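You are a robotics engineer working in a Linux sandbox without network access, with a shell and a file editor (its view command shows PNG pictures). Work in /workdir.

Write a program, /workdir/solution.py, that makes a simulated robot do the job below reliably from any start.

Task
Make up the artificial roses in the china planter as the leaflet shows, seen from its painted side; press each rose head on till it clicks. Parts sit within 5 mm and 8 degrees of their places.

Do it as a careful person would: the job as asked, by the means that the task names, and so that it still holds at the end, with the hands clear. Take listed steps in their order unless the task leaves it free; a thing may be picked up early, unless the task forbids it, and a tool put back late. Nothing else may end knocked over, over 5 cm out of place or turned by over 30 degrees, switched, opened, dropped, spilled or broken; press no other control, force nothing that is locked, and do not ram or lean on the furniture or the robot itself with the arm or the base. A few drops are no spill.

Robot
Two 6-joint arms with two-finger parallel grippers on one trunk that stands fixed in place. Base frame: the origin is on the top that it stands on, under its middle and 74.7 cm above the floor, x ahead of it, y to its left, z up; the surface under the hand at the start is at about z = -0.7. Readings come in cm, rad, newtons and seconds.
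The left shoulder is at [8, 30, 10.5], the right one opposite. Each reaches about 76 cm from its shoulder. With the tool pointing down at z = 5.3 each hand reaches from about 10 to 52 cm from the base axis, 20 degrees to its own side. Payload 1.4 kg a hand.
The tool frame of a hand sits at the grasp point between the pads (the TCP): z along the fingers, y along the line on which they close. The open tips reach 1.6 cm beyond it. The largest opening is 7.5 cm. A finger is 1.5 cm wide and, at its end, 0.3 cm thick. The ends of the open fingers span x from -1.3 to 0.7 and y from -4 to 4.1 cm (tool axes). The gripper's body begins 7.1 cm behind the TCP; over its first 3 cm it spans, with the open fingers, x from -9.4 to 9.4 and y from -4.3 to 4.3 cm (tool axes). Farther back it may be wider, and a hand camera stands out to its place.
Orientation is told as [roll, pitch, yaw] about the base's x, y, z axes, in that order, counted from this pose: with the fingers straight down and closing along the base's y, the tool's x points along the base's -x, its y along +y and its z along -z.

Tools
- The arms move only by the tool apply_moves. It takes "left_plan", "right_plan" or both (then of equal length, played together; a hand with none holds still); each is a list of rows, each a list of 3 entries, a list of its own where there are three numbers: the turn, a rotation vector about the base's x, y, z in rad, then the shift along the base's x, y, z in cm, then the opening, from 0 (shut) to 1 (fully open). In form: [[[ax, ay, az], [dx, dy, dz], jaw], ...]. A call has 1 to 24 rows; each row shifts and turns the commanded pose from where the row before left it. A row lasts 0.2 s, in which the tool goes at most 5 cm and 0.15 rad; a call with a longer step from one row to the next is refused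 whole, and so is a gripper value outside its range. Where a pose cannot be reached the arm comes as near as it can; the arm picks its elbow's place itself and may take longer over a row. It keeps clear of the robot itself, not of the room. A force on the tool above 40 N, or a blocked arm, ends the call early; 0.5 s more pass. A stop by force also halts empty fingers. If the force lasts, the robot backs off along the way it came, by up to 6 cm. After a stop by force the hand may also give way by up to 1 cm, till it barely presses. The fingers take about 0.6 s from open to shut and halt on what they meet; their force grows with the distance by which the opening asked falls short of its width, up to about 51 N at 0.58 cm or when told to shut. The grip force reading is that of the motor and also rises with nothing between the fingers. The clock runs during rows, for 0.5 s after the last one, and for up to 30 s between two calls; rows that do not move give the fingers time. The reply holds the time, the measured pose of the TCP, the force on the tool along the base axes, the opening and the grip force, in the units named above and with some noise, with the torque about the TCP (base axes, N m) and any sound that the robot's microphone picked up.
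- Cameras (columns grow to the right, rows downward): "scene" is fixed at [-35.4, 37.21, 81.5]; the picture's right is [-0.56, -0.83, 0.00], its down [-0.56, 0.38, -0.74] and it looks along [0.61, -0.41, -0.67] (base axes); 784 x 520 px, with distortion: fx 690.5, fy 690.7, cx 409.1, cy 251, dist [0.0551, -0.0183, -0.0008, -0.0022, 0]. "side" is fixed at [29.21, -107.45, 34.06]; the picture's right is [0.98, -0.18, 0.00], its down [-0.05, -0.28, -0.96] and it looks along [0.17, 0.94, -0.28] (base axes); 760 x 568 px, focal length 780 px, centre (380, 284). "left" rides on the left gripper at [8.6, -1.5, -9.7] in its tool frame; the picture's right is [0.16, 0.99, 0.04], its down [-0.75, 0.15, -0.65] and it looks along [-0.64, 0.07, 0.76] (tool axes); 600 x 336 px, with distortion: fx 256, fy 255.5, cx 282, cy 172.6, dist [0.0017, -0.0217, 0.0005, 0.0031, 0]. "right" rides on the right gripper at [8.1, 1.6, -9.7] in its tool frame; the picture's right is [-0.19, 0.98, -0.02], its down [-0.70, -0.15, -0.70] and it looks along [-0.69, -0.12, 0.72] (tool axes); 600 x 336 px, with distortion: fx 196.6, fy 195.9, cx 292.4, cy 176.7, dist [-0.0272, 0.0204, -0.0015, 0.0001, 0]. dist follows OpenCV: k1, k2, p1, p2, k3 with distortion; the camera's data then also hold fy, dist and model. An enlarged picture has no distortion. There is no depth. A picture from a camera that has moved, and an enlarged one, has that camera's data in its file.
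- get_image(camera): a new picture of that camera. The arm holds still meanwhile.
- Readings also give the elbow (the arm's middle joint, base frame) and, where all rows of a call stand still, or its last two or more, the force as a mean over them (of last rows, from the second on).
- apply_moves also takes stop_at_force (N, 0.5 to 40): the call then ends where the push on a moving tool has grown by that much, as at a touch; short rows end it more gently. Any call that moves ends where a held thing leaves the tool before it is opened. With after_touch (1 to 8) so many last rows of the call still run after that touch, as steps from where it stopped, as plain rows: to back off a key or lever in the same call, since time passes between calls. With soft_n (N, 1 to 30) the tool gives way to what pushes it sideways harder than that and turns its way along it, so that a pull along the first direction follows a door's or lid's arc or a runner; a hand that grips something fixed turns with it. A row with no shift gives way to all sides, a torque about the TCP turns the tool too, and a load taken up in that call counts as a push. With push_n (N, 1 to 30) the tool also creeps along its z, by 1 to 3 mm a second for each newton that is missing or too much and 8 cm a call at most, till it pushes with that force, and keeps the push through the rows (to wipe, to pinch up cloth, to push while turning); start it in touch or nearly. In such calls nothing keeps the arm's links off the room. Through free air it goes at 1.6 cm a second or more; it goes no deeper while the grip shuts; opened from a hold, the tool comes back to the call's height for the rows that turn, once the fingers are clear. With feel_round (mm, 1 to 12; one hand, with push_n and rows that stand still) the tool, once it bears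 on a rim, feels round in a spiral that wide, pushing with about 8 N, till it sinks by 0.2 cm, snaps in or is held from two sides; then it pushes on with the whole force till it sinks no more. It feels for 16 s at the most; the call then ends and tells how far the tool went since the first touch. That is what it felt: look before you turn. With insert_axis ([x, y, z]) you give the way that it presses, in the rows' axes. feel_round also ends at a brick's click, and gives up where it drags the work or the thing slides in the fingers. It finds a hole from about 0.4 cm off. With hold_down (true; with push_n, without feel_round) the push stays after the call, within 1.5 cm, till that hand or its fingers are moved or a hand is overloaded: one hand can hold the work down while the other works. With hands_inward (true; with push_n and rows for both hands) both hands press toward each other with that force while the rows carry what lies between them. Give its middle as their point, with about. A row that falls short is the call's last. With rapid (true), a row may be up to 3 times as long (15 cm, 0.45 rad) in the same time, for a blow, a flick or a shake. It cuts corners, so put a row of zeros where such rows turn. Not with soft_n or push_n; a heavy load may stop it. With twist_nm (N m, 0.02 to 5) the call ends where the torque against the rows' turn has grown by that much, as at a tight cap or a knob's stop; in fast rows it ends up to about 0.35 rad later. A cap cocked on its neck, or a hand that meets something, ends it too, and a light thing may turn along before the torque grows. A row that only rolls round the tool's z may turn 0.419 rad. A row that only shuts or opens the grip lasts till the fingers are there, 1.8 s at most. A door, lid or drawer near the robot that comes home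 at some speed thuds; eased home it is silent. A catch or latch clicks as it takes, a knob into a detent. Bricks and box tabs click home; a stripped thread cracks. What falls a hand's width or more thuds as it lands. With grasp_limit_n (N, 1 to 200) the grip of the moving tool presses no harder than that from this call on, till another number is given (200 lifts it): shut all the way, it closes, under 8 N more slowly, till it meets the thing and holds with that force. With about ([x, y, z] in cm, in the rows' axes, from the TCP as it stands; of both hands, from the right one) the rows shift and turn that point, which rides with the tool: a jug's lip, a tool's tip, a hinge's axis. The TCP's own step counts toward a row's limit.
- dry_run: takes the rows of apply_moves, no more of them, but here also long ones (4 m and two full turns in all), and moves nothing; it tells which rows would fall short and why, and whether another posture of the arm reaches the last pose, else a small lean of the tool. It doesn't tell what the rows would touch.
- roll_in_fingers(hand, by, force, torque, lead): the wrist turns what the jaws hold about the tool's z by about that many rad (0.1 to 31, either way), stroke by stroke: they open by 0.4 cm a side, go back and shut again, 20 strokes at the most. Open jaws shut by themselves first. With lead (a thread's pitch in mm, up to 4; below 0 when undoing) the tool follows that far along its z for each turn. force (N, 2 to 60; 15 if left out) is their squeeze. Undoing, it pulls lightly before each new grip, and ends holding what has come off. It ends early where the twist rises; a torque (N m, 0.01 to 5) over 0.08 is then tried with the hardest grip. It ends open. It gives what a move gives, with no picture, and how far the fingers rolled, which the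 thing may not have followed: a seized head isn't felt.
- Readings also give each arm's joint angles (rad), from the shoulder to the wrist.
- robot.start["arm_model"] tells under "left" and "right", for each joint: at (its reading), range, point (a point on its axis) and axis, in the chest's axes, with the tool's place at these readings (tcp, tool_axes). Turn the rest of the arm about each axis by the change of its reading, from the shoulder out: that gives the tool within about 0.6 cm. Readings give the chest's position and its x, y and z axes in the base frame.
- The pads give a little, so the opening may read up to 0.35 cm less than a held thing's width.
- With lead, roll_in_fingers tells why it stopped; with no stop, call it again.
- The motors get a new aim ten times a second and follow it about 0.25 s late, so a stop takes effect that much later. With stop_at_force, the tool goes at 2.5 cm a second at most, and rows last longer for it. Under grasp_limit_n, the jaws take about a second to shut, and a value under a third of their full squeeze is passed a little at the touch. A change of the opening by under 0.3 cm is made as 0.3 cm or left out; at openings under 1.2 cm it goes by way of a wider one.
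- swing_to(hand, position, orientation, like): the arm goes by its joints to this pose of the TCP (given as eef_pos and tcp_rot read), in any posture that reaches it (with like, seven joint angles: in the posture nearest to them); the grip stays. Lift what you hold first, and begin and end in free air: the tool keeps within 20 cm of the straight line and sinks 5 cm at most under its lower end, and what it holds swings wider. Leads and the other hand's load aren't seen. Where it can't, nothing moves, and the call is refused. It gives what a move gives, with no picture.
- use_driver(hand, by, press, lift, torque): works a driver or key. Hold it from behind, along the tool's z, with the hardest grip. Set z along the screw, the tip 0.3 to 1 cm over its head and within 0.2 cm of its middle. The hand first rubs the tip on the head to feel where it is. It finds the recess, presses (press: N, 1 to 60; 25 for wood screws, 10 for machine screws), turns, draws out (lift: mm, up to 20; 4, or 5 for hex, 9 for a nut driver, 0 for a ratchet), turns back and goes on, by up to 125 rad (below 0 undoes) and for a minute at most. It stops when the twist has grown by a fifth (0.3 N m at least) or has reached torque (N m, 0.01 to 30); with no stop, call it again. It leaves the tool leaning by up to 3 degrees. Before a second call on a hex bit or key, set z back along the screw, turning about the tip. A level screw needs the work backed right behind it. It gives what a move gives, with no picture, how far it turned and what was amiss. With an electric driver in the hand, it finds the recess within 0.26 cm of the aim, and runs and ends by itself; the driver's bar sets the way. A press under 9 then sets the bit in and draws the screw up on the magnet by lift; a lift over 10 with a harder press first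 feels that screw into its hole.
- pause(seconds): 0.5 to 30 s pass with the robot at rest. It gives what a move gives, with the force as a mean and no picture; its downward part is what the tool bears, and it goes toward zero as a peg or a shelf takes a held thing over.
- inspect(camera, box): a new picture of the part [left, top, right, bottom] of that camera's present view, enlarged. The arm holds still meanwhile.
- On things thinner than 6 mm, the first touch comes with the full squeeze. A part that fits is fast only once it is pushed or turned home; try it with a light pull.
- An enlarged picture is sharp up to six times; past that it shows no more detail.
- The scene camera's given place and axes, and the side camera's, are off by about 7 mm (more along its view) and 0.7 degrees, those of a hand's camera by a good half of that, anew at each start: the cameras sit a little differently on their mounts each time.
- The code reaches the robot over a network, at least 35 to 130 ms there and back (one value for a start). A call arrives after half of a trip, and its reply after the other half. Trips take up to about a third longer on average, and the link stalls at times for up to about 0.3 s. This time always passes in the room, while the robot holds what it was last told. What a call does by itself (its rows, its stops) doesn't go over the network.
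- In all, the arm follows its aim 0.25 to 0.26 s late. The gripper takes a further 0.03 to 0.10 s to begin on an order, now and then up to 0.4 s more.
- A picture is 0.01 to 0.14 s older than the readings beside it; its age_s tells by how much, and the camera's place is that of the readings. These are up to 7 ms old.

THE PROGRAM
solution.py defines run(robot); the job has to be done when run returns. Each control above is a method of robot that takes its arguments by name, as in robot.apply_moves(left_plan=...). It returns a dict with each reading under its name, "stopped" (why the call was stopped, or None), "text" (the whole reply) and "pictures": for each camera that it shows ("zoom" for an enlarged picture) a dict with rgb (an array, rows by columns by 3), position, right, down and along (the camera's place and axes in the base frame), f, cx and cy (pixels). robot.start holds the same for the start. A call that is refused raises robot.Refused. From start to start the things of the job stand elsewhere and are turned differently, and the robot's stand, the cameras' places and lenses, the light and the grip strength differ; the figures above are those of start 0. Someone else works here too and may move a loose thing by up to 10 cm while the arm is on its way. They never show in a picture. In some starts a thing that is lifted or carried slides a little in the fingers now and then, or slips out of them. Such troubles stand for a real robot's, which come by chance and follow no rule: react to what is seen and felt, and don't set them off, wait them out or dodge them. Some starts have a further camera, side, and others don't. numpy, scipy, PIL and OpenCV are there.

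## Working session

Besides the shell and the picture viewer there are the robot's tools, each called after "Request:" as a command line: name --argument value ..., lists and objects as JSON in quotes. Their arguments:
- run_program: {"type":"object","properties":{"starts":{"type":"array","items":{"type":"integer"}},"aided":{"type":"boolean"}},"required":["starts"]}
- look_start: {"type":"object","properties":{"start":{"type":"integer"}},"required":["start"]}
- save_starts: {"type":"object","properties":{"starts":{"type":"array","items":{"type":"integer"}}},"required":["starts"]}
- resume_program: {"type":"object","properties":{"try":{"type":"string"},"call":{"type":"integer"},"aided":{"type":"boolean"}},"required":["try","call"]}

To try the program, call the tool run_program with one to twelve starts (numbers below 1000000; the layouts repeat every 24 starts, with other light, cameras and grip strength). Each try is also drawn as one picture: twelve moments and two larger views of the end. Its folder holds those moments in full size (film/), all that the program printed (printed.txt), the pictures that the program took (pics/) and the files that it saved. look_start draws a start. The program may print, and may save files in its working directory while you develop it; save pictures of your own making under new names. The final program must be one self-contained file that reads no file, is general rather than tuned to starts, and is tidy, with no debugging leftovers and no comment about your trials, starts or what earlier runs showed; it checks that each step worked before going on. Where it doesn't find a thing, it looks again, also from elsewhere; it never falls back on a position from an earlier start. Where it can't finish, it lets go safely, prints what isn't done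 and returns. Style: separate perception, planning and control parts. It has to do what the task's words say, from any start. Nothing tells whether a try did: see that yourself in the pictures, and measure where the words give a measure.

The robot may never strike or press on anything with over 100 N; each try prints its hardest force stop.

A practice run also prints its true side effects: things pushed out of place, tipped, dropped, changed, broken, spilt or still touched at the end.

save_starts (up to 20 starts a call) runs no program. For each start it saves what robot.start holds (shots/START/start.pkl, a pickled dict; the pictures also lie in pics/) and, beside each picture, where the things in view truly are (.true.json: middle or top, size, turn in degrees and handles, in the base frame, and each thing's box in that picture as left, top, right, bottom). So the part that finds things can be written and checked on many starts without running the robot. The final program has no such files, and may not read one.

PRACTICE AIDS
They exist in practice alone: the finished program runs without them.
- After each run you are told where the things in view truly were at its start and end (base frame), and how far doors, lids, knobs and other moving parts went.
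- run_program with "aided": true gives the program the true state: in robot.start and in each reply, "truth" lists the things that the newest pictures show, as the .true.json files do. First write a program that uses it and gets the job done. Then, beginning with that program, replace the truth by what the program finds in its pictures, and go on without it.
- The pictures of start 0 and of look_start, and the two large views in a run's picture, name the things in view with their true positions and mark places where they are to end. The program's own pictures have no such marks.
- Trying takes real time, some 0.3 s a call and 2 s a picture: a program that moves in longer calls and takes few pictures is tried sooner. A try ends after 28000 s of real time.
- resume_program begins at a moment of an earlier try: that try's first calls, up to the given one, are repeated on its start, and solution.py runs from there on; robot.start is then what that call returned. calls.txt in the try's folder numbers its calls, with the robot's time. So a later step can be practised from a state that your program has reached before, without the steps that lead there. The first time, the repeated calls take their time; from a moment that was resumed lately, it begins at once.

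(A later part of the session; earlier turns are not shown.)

View /workdir/start0/pics/000_scene.png

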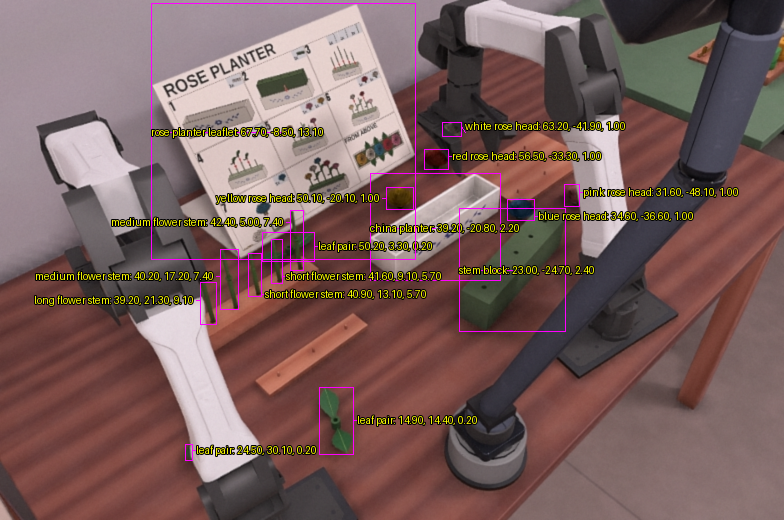

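```bash
cd /workdir; cat dev/L.py dev/world.py dev/close.py dev/ed.py dev/perview.py; cat exp/base2.py exp/e10.py exp/e12.py exp/e7.py exp/e8.py exp/e9.py; ls runs
```

```text
import sys,pickle,json,glob,os,time
sys.path.insert(0,'/workdir/dev'); os.chdir('/workdir')
from mont import mont
for _f in sorted(glob.glob('/workdir/src/*.py'))+['dev/hook.py']: exec(compile(open(_f).read(),_f,'exec'))
def note(*a): print(*[round(float(v),2) if isinstance(v,(float,np.floating)) else v for v in a])
def unpack(d):
    v=View.__new__(View); v.maps={}; v.__dict__.update(d); v.rgb=cv2.imdecode(d['rgb'],1); return v
def loadlog(run):
    D=pickle.load(open(f'runs/{run}/log.pkl','rb')); D['views']=[unpack(d) for d in D['views']]
    D['close']=[(t,[unpack(d) for d in V]) for t,V in D.get('close',[])]
    S,size=D['sheet']; Lv=pose(rot_between(S[:3,2],sheet_pose(np.zeros(3),bearing(S[:3,2]))[:3,2])); D['sheet']=Lv@S,size
    for v in D['views']+[v for t,V in D['close'] for v in V]:
        v.camera=Lv@v.camera; v.balls=np.c_[apply(Lv,v.balls[:,:3]),v.balls[:,3]]; v.wedges=[np.c_[apply(Lv,w[:,:3]),w[:,3]] for w in v.wedges]
    return D
def save(ims,cols,f='/tmp/m.png'): cv2.imwrite(f,mont([np.ascontiguousarray(i[...,::-1]) for i in ims],cols))
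def truth(s):
    th={}
    for f in glob.glob(f'shots/{s}/pics/*.true.json'):
        for t in json.load(open(f))['things']: th[(t['name'],tuple(t['centre']))]=t
    return list(th.values())
def draw(v,parts,col=(255,0,255),im=None):
    im=v.rgb.copy() if im is None else im
    for p in parts:
        P=p.at(p.shape.edges(apply(inverse(p.pose),v.eye)/p.scale)[0]); P=P[v.shows(P,0,p.wedges())]
        for u in v.project(P): cv2.circle(im,tuple(int(k) for k in np.round(u*8)),7,col,-1,cv2.LINE_AA,3)
        if p.kind=='rose': cv2.polylines(im,[cv2.convexHull(v.project(p.at(revolved(*PETALS))).astype(np.int32))],True,col,1)
    return im
exec(open('dev/L.py').read())
class Still:
    Refused=Exception
    def __init__(s,n): s.start=pickle.load(open(f'shots/{n}/start.pkl','rb'))
def full_truth(n):
    C=[truth(n),truth(n+24)]+[pickle.load(open(f,'rb')).get('T',[]) for f in glob.glob('runs/02[3-7]*/log.pkl') if int(f.split('start')[1].split('/')[0])%24==n%24]
    return max(C,key=lambda T:sum(true_part(t) is not None for t in T)+3*any(t['name']=='rose planter leaflet' for t in T))
def world(n,robot=None):
    st=Station(robot or Still(n)); T=full_truth(n)
    st.parts=sorted([p for p in map(true_part,T) if p],key=lambda p:KIT.index(p.name)); pl=st.parts[0]; st.floor=pl.foot[2]
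    for p in st.parts: p.scale=pl.scale
    F=np.array([p.foot for p in st.parts if p.kind=='stem']); d=np.linalg.svd(F-F.mean(0))[2][0]
    st.rack=pose(rot_z(bearing(d)),np.r_[F.mean(0)[:2],st.floor]); st.fixtures['rack']=rack_solid(st.rack,pl.scale)
    t=[t for t in T if t['name']=='rose planter leaflet']
    if not t: print('no leaflet'); del st.fixtures['leaflet']; return st
    t=t[0]; size=t['size'][0]/43.7; f=wrap(np.radians(t['yaw']+90),np.pi)
    S=sheet_pose(np.array(t['centre'])-heading(f)*2*size+.3*UP,f); S=S@pose(position=(*(SHEET/2*(1-size)),0))
    st.fixtures.update(leaflet=leaflet_solid(S,size,.8),wall=wall_solid(S,st.parts)); return st
exec(open('dev/L.py').read())
runs=sorted(os.path.basename(d) for d in glob.glob('runs/02[67]*'))
def setup(r):
    D=loadlog(r); pal=Palette({h:paper_white(f) for h,f in D['flats'].items()},D['views']); return D,pal
def fitall(r,kinds):
    D,pal=setup(r); parts=[true_part(t) for t,V in D['close']]; out=[]
    for p,(t,V) in zip(parts,D['close']):
        if not V or p.kind not in kinds: continue
        W=[w for o in parts if o is not p for w in o.wedges()]; m0=p.middle; s0=p.scale; t0=time.time()
        big=p.kind in('planter','block')
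        sp={'stem':doubt(.5,.6,.04),'leaf':doubt(.7,.6,.06,.1),'rose':doubt(.7,.6,.02)}.get(p.kind,doubt(.8,.6,.01,.06,.04))
        sc=search_pose(p,[x for x in patches(p,V,pal,W,1.5,8 if big else 12) if x],sp); m1=p.middle
        S=patches(p,V,pal,W,.3,16 if big else 35)
        sup,cov=fit_edges([p],[S],[np.minimum(sp,doubt(.3,.3,.06,.06,.02))]) if p.kind!='rose' else (np.zeros((1,1)),0)
        out.append((p,V,m0,m1,s0,sc,sup[0],np.array([x.cover() for x in S if x]),time.time()-t0,S))
    return out
import glob
def F(k): return glob.glob(f'/workdir/src/{k}*.py')[0] if k[0].isdigit() else k
def sub(f,a,b,n=1):
    f=F(f); s=open(f).read(); assert a in s,(f,a); open(f,'w').write(s.replace(a,b) if n==0 else s.replace(a,b,n))
def between(f,a,b,new):
    f=F(f); s=open(f).read(); i=s.index(a); j=s.index(b,i+1) if b else len(s); open(f,'w').write(s[:i]+new+s[j:])
exec(open('dev/close.py').read())
def perview(r):
    D=pickle.load(open(f'runs/{r}/log.pkl','rb')); S,sz=D['sheet']; ref=max(D['flats'].values(),key=lambda f:cv2.Laplacian(f.mean(2),cv2.CV_64F).std()).mean(2)
    model=flatten(blur(ref,1.3),np.linalg.inv(sheet_raster(SHEET_DETAIL)),4)
    N=sorted(glob.glob(f'runs/{r}/pics/*zoom.json')); J=[json.load(open(f)) for f in N]; Cs=[pose(rot_exp(rot_log(np.c_[j['right'],j['down'],j['along']])),j['position']) for j in J]
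    V=[d for t,V in D['close'] for d in V]; GM={}
    for h in SIDE:
        foot,off,mount,_=D['arms'][h]; A=[]
        for d,C in zip(V,Cs[-len(V):]):
            if d['hand']==h: q=Chain(pose(position=foot)).solve(d['camera']@inverse(mount))[0]; M=inverse(MOTORS[h].forward(q-off-sag(q)))@C; A.append(np.r_[rot_log(M[:3,:3]),M[:3,3]])
        GM[h]=small_pose(np.median(A,0))
    out=[];sig=[]; h='left'; skip={round(d['f'],1) for d in D['views']}
    for f,j,C in list(zip(N,J,Cs))[4:-len(V)]:
        if j['f'] in skip and j['f']>280: continue
        rgb=cv2.imread(f[:-4]+'png')[...,::-1]; best=None
        for h in SIDE:
            foot,off,mount,_=D['arms'][h]; q,room=MOTORS[h].solve(C@inverse(GM[h]))
            if room<-.03: continue
            v=View(dict(j,rgb=rgb),Chain(pose(position=foot)).forward(q+off+sag(q))@mount)
            s,H=align_sheet(v,sheet_to_picture(v,S@np.diag([sz,sz,1,1])),model); P=match_sheet(v,H,ref)
            if P is None: continue
            w=paper_white(flatten(rgb,H,4)); w0=paper_white(D['flats'][h]); e=length(w/w.mean()-w0/w0.mean())
            if best is None or e<best[0]: best=e,h,q,v,P
        if best: out.append((f[-13:-10],best[1],best[2])); sig.append((best[3],*best[4]))
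    for (n,h,q),M,s in zip(out,true_sheet_poses(sig),sig):
        foot,off,mount,_=D['arms'][h]; M=M.copy(); M[:3,3]*=sz
        print(n,h[0],q,((Chain(pose(position=foot)).solve(S@inverse(M)@inverse(mount))[0]-q-sag(q)-off)*1000).round(),len(s[1]))
for r in sys.argv[1:]: perview([x for x in runs if x.endswith(r)][0])

import pickle, time
np.set_printoptions(precision=2,suppress=True,linewidth=200)
def cam_pose(p): return pose(np.c_[p['right'],p['down'],p['along']],p['position'])
SIDECAM=dict(position=[29.21,-107.45,34.06],right=[0.9839,-0.1787,0.0],down=[-0.0507,-0.2792,-0.9589],along=[0.1714,0.9435,-0.2838],f=780.3,cx=380,cy=284)
def peek(robot,P,r):
    c=SIDECAM; L=apply(inverse(cam_pose(c)),P); u=c['f']*L[0]/L[2]+c['cx']; v=c['f']*L[1]/L[2]+c['cy']; k=c['f']*r/L[2]
    return robot.inspect(camera='side',box=[max(0,int(u-k)),max(0,int(v-k)),min(760,int(u+k)),min(568,int(v+k))])
def truth(robot,name,near):
    T=robot.get_image(camera='side')['truth']; c=[t for t in T if name in t['name'] and np.linalg.norm(np.array(t['centre'])[:2]-near[:2])<3.5]
    if not c: c=[t for t in robot.get_image(camera='right')['truth'] if name in t['name']]
    return min(c,key=lambda t:np.linalg.norm(np.array(t['centre'])[:2]-near[:2]))
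def say(tag,a,t=None):
    print(tag,'tcp',a.pose[:3,3],'w',a.width,'F',a.force,'lead',(a.lead()*1000).round(),a.heard,{k:v for k,v in a.reply.items() if not k.startswith(('left_','right_','chest','text','truth','pic','clock','right joints')) and v},(t['centre'],t['yaw'],t['tilt'],t['foot_top_z']) if t else '')
    a.heard=''
def go(a,T,speed=.8):
    q=solve_joints(a.hand,T); assert q is not None,T
    s=a.follow([q],speed)
    if s: print('STOP',s)
def run(robot):
    a=Arm(robot,'left'); a.offsets=np.array([2.5,8.1,-0.8,5.2,-3.2,20.8])/1000
    r=Arm(robot,'right'); go(r,pose(tool_rotation(0,.5),[35,-40,22]))
    L=np.array([24.5,30.1,0.55]); pt=np.array([0,0,.9]); R=tool_rotation(np.radians(-25),0.15)
    at=lambda R,p:pose(R,p-R@pt)
    tl=lambda :[t for t in robot.get_image(camera='left')['truth'] if 'leaf pair' in t['name'] and np.linalg.norm(np.array(t['centre'])-a.pose[:3,3])<8][0]
    T=at(tool_rotation(np.radians(-25),.55),L+UP*5); print(solve_joints('left',T)); t0=time.time(); d=robot.dry_run(left_plan=[[rot_log(T[:3,:3]@a.aim[:3,:3].T).tolist(),(T[:3,3]-a.aim[:3,3]).tolist(),1]]); print({k:v for k,v in d.items() if k!='truth'},time.time()-t0)
    a.jaw=.4; go(a,at(R,L+UP*5)); robot.inspect(camera='left',box=[180,0,360,110]); a.settle(L+UP*2,pt,.1,.3); a.settle(L,pt,.1); robot.inspect(camera='left',box=[200,60,400,220]);a.set_opening(0,20,5); say('grip',a,tl());robot.inspect(camera='left',box=[200,60,400,220])
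    a.slide(UP*8);  say('lift',a,tl()); go(a,at(R,np.array([28,22,19])))
    H=np.array([40.2,17.2,14.9+1.25+.5]); go(a,at(R,H+UP*2+[-8,-2,0])); go(a,at(R,H+UP*2)); a.settle(H,pt); t=tl(); say('over',a,t); p=H+np.r_[(H-t['centre'])[:2],0]; a.settle(p,pt); say('over',a,tl()); peek(robot,H-UP,3); robot.inspect(camera='left',box=[200,60,400,220])
    for i in range(9):
        if i<4: a.settle(p-UP*.3*(i+1),pt,tries=2)
        else: a.slide(-UP*.9,.35)
        say('down',a,tl())
        if i==2: peek(robot,H-UP,3)
        if a.force[2]>6: break
    robot.inspect(camera='left',box=[200,60,400,300])
    a.set_opening(3,None,3); say('open',a,tl()); peek(robot,H-UP*5,5); a.slide(UP*10,1); peek(robot,H-UP*5,5)
def run(robot):
    a=Arm(robot,'right'); l=Arm(robot,'left'); a.offsets=np.array([3.4,-1.6,10.3,-16.2,3.7,-16.7])/1000
    l.slide(UP*4); a.slide(UP*4)
    go(l,pose(tool_rotation(0.8,0.5),[28,52,26])); L=[]
    def shot(P,r):
        p=peek(robot,P,r)['pictures']['zoom']; L.append((a.joints,a.width,p))
    go(a,pose(tool_rotation(0,0.5),[48,-34,14])); shot(np.array([20,-30,22.]),30)
    a.jaw=.35
    for q in ([-.6,0.1,1.4,.07,0,0],[-.6,0.1,1.4,.07,0,1.57],[-.6,0.1,1.4,.07,0,-1.57]):
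        q=np.array(q); q[:4]=[0,-.25,2.5,-.68]; a.follow([q]); shot(apply(a.pose,[-2,0,-11]),16)
    L.append((a.joints,a.width,robot.get_image(camera='right')['pictures']['right']))
    go(a,pose(tool_rotation(0,0.4),[32,-30,22]))
    rng=np.random.default_rng(0); D=[]
    while len(D)<1500:
        az=rng.uniform(-2,2); r=rng.uniform(8,40); P=arm_foot('right')+heading(az)*r; P[2]=rng.uniform(0,28)
        T=pose(tool_rotation(az+rng.uniform(-2,2),rng.uniform(-.6,1.3)),P); q=solve_joints('right',T,.02)
        if q is None: continue
        q0=a.read; mid=np.r_[q[0],q0[1:]]; path=[a.aim]+[forward('right',x) for x in np.linspace(q0,q,7)[1:]]
        rows=[[rot_log(B[:3,:3]@A[:3,:3].T).tolist(),(B[:3,3]-A[:3,3]).tolist(),.35] for A,B in zip(path,path[1:])]
        D.append((q,robot.dry_run(right_plan=rows)['text']))
        if len(D)==1: t0=time.time()
        if time.time()-t0>240: break
    pickle.dump((L,D),open('log.pkl','wb')); print(len(D),robot.pause(seconds=.5)['clock'])
def run(robot):
    l=Arm(robot,'left'); a=Arm(robot,'right'); a.offsets=np.array([3.4,-1.6,10.3,-16.2,3.7,-16.7])/1000
    go(l,pose(tool_rotation(0.2,0.3),[36,40,20]))
    B=np.array([23,-24.7,4.6]); R=tool_rotation(np.radians(-71),0.15)
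    go(a,pose(R,B+UP*8)); a.slide(-UP*7); print(a.settle(B)); a.set_opening(0,25,4); say('grip',a,truth(robot,'block',B))
    a.slide(UP*7.5); say('lift',a,truth(robot,'block',B))
    P=np.array([39.2,-20.8,11.6]); go(a,pose(tool_rotation(np.radians(-81),0.15),P+UP*.5),.4); a.settle(P); t=truth(robot,'block',P); say('over',a,t); peek(robot,P,10)
    a.settle(a.pose[:3,3]+np.r_[(P-t['centre'])[:2],0])
    for i in range(7): a.slide(-UP*1.0,.5); say('down',a)
    a.set_opening(7.5,None,3); say('open',a,truth(robot,'block',P)); peek(robot,P-UP*6,7); a.slide(UP*8)
    ax=heading(np.radians(-81))
    for S,name,k in ((np.array([42.4,5.0,6.3]),'medium',-1),(np.array([41.6,9.1,6.3]),'short',-2)):
        R=tool_rotation(0.5,0.85); back=-heading(.5)*4
        a.jaw=.35; go(a,pose(R,[40,-12,16])); go(a,pose(R,S+back+UP*4)); go(a,pose(R,S+back)); a.slide(-back); a.settle(S); a.set_opening(0,25,4); say('grip',a,truth(robot,name,S))
        a.slide(UP*4.5); t=truth(robot,name,S); say('lift',a,t); a.slide(back+UP*4)
        H=np.r_[(np.array(truth(robot,'block',P)['centre'])+ax*k*4.95)[:2],13.2]
        go(a,pose(tool_rotation(0.3,0.85),H+UP)); a.settle(H); t=truth(robot,name,H); say('over',a,t); a.settle(a.pose[:3,3]+np.r_[(H-t['centre'])[:2],0]); peek(robot,H-UP*6.5,2.5); robot.inspect(camera='right',box=[200,0,340,100])
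        for i in range(9):
            a.slide(-UP*.6,.3); say('down',a)
            if a.force[2]>7: break
        say('in',a,truth(robot,name,H))
        a.set_opening(2.5,None,3); say('open',a,truth(robot,name,H)); a.slide(-heading(.3)*5+UP*2); a.slide(UP*10,2); peek(robot,H-UP*3,8)
def run(robot):
    l=Arm(robot,'left'); a=Arm(robot,'right'); a.offsets=np.array([3.4,-1.6,10.3,-16.2,3.7,-16.7])/1000
    go(l,pose(tool_rotation(0.2,0.3),[36,40,20]))
    B=np.array([23,-24.7,5.0]); R=tool_rotation(np.radians(-71),0.2)
    go(a,pose(R,B+UP*8)); a.slide(-UP*7); a.settle(B); a.set_opening(0,40,4); say('grip',a,truth(robot,'block',B))
    G=inverse(a.pose)@pose(rot_z(np.radians(-71)),truth(robot,'block',B)['centre'])
    a.slide(UP*11)
    PL=pose(rot_z(np.radians(-81)),[39.2,-20.8,5.0]); P=PL[:3,3]; s=-1; corner=np.array([12.55,s*2.55,-3.05+.7])
    def T(tilt,roll,bx,by,z):
        Rb=rot_y(tilt)@rot_x(-s*roll); return PL@pose(Rb,np.array([12.55-bx,s*(2.55-by),z])-Rb@corner)@inverse(G)
    pt=apply(G,corner)
    go(a,T(.12,.3,.7,.6,3),.5); a.settle(apply(T(.12,.3,.7,.6,1.5),pt),pt,.15,.3); say('over',a,truth(robot,'block',P))
    a.settle(apply(T(.12,.3,.7,.6,0),pt),pt,.2,.2); say('down',a)
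    a.settle(apply(T(.12,.3,-.3,-.3,0),pt),pt,.2,.2,1); say('wall',a,truth(robot,'block',P));peek(robot,P,14)
    go(a,T(.12,0,-.3,-.35,-.5),.3); say('unroll',a,truth(robot,'block',P));peek(robot,P,14)
    go(a,T(0,0,-.4,0,-1.0),.3); say('level',a,truth(robot,'block',P));peek(robot,P,14)
    go(a,T(0,0,0,0,-2.0),.3); say('level',a,truth(robot,'block',P))
    for i in range(6):
        a.slide(-UP*.8,.4); say('down',a)
        if a.force[2]>6: break
    a.set_opening(7.5,None,3); say('open',a,truth(robot,'block',P)); print(truth(robot,'china',P)); peek(robot,P,7); a.slide(UP*10)
    go(a,pose(tool_rotation(0.1,0.0),P+UP*9+heading(0)*4))
    robot.inspect(camera='right',box=[100,0,500,200])
def run(robot):
    l=Arm(robot,'left'); a=Arm(robot,'right'); a.offsets=np.array([3.4,-1.6,10.3,-16.2,3.7,-16.7])/1000
    P=np.array([39.2,-20.8,5.0]); a.aim=forward('right',a.read+np.array([5,-10,-12,10,11,7])/1000)
    go(a,pose(tool_rotation(0.2,0.3),P+UP*11)); robot.inspect(camera='right',box=[100,0,500,200])
    for S,name,k in ((np.array([42.4,5.0,6.8]),'medium',-1),(np.array([41.6,9.1,6.8]),'short',-2)):
        R=tool_rotation(0.5,0.85); back=-heading(.5)*4
        a.jaw=.35; go(a,pose(R,[33,-12,20])); go(a,pose(R,S+back+UP*6)); go(a,pose(R,S+back)); a.slide(-back); a.settle(S); a.set_opening(0,40,4); say('grip',a,truth(robot,name,S))
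        a.slide(UP*6); t=truth(robot,name,S); say('lift',a,t); a.slide(back+UP*4)
        H=np.r_[(P+heading(np.radians(-80.5))*k*4.95)[:2],13.9]
        go(a,pose(tool_rotation(0.3,0.85),H+UP*2+back)); go(a,pose(tool_rotation(0.3,0.85),H+UP)); a.settle(H); t=truth(robot,name,H); say('over',a,t); a.settle(a.pose[:3,3]+np.r_[(H-t['centre'])[:2],0]); peek(robot,H-UP*6.5,2.5); robot.inspect(camera='right',box=[200,0,340,100])
        p=a.pose[:3,3]
        for i in range(11):
            if i<3: a.settle(p-UP*.4*(i+1),tries=2)
            else: a.slide(-UP*.7,.35)
            say('down',a)
            if a.force[2]>6: break
        say('in',a,truth(robot,name,H))
        a.set_opening(2.5,None,3); say('open',a,truth(robot,name,H)); a.slide(-heading(.3)*6+UP*4); a.slide(UP*10,2); peek(robot,H-UP*3,8)
003_start0
004_start13
005_start0
006_start0
006_start24
006_start48
007_start0
008_start0
008_start24
009_start0
010_start0
011_start0
012_start0
013_start0
014_start0
015_start0
016_start0
017_start0
018_start0
019_start0
020_start0
021_start0
022_start0
023_start0
024_start1
024_start10
024_start11
024_start13
024_start2
024_start3
024_start4
024_start5
024_start6
024_start7
024_start8
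024_start9
025_start13
025_start5
025_start8
026_start32
026_start45
027_start48
027_start49
027_start50
027_start51
027_start53
027_start57
027_start58
027_start61
027_start62
027_start65
027_start67
027_start70
```

View /workdir/dev/ref.png

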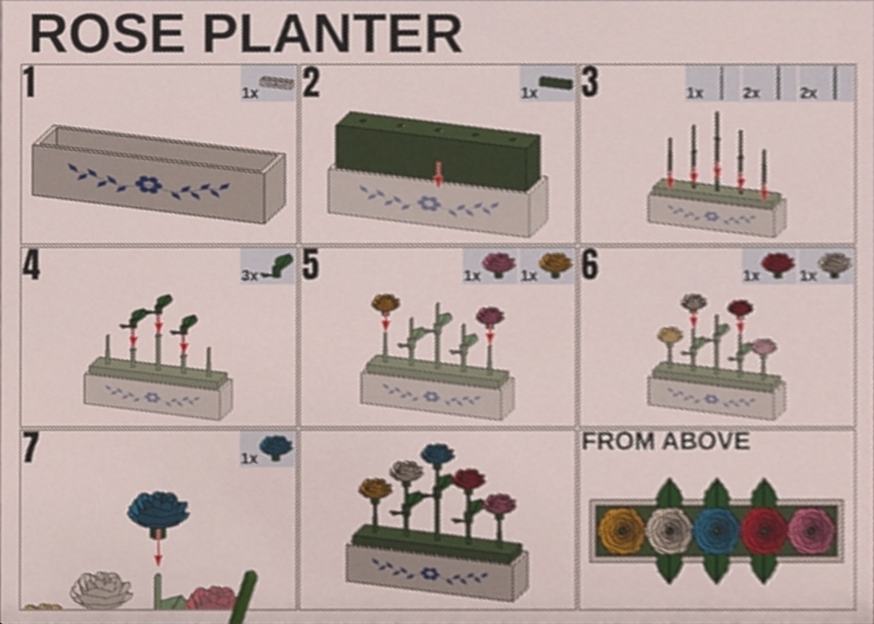

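```bash
cd /workdir && cat exp/e11.py; cat dev/build.py; ls runs/027_start48 runs/027_start48/film; cat runs/027_start48/notes.txt | head -60; cat runs/027_start48/calls.txt | tail -3; cat runs/019_start0/printed.txt | cut -c1-260 | head -60
```

```text
def run(robot):
    a=Arm(robot,'right'); a.offsets=np.array([3.4,-1.6,10.3,-16.2,3.7,-16.7])/1000; a.jaw=0
    a.aim=forward('right',a.read+np.array([0,-10,14,-12,0,0])/1000)
    T0=forward('right',a.read); H=T0[:3,3]; I=np.zeros(6)
    for F in (3,5,8,11,14,17,20,23,26,29,32,35,20,8,0):
        T=shifted(T0,UP*(forward('right',a.read)[2,3]-T0[2,3])); q=solve_joints('right',T)
        J=jacobian(link_poses('right',q),apply(T,[0,0,.6]))
        I+=.6*(q-a.read)
        s=a.send([forward('right',q+I-J[2]*F/100/JOINT_STIFFNESS)]*3)
        say(f'{F}',a,truth(robot,'yellow',H))
        if s: break
    robot.inspect(camera='right',box=[200,60,400,220]); peek(robot,H-UP*2,3)
    a.slide(UP*3); say('pull',a,truth(robot,'short',H)); print(a.reply['text'][:900])
import sys
open('/workdir/solution.py','w').write(''.join(open(f).read() for f in sys.argv[1:]))
runs/027_start48:
calls.txt
film
film.png
log.pkl
notes.txt
pics
printed.txt
solution.py

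runs/027_start48/film:
00_0s.png
01_18s.png
02_35s.png
03_53s.png
04_72s.png
05_95s.png
06_123s.png
07_147s.png
08_176s.png
09_209s.png
10_252s.png
11_286s.png
[52|3|38] misfit [0.54 0.94 1.  ] 14 [-0.87  4.24  2.37  5.27 -2.93  8.56] [  1.06   1.59  -0.91  -9.06   4.84 -23.23]
[52|3|38] cal
[130|4|99] surveyed 43
[130|4|99] 15
[166|5|117] misfit [0.51 1.2  1.57] 22 [ 0.48  3.11  5.25  2.87 -2.42  9.24] [  0.01   1.33   0.61  -9.22   3.77 -23.34]
[171|5|121] planter [('right', 25), ('right', 25)]
[179|5|125] block [('right', 25), ('right', 25)]
[189|6|130] short stem [('left', 22), ('left', 18)]
[196|6|134] medium stem [('left', 20), ('left', 19)]
[201|6|138] leaf [('left', 22), ('left', 24)]
[208|7|142] long stem [('left', 22), ('left', 21)]
[214|7|146] leaf [('left', 22), ('left', 21)]
[221|7|150] medium stem [('left', 21), ('left', 22)]
[227|7|154] leaf [('left', 20), ('left', 22)]
[233|7|158] short stem [('left', 22), ('left', 20)]
[239|8|164] yellow rose [('right', 22), ('right', 18), ('right', 18)]
[248|8|170] white rose [('right', 21), ('right', 16), ('right', 20)]
[260|8|177] blue rose [('right', 22), ('right', 21), ('right', 16)]
[270|8|183] red rose [('right', 16), ('right', 22), ('right', 20)]
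[276|9|189] pink rose [('right', 20), ('right', 20), ('right', 16)]
189 279.1 s inspect
190 283.0 s apply_moves
191 285.8 s apply_moves
STOP out of reach
Traceback (most recent call last):
  File "solution.py", line 335, in run
    a.jaw=.4; go(a,at(R,L+UP*5)); robot.inspect(camera='left',box=[180,0,360,110]); a.settle(L+UP*2,pt,.1,.3); a.settle(L,pt,.1); robot.inspect(camera='left',box=[200,60,400,220]);a.set_opening(0,20,5); say('grip',a,tl());robot.inspect(camera='left',box=[200,6
                                                                                                                                                                                                                        ~~^^
  File "solution.py", line 334, in <lambda>
    tl=lambda :[t for t in robot.get_image(camera='left')['truth'] if 'leaf pair' in t['name'] and np.linalg.norm(np.array(t['centre'])-a.pose[:3,3])<8][0]
               ~~~~~~~~~~~~~~~~~~~~~~~~~~~~~~~~~~~~~~~~~~~~~~~~~~~~~~~~~~~~~~~~~~~~~~~~~~~~~~~~~~~~~~~~~~~~~~~~~~~~~~~~~~~~~~~~~~~~~~~~~~~~~~~~~~~~~~~~~^^^
IndexError: list index out of range
```

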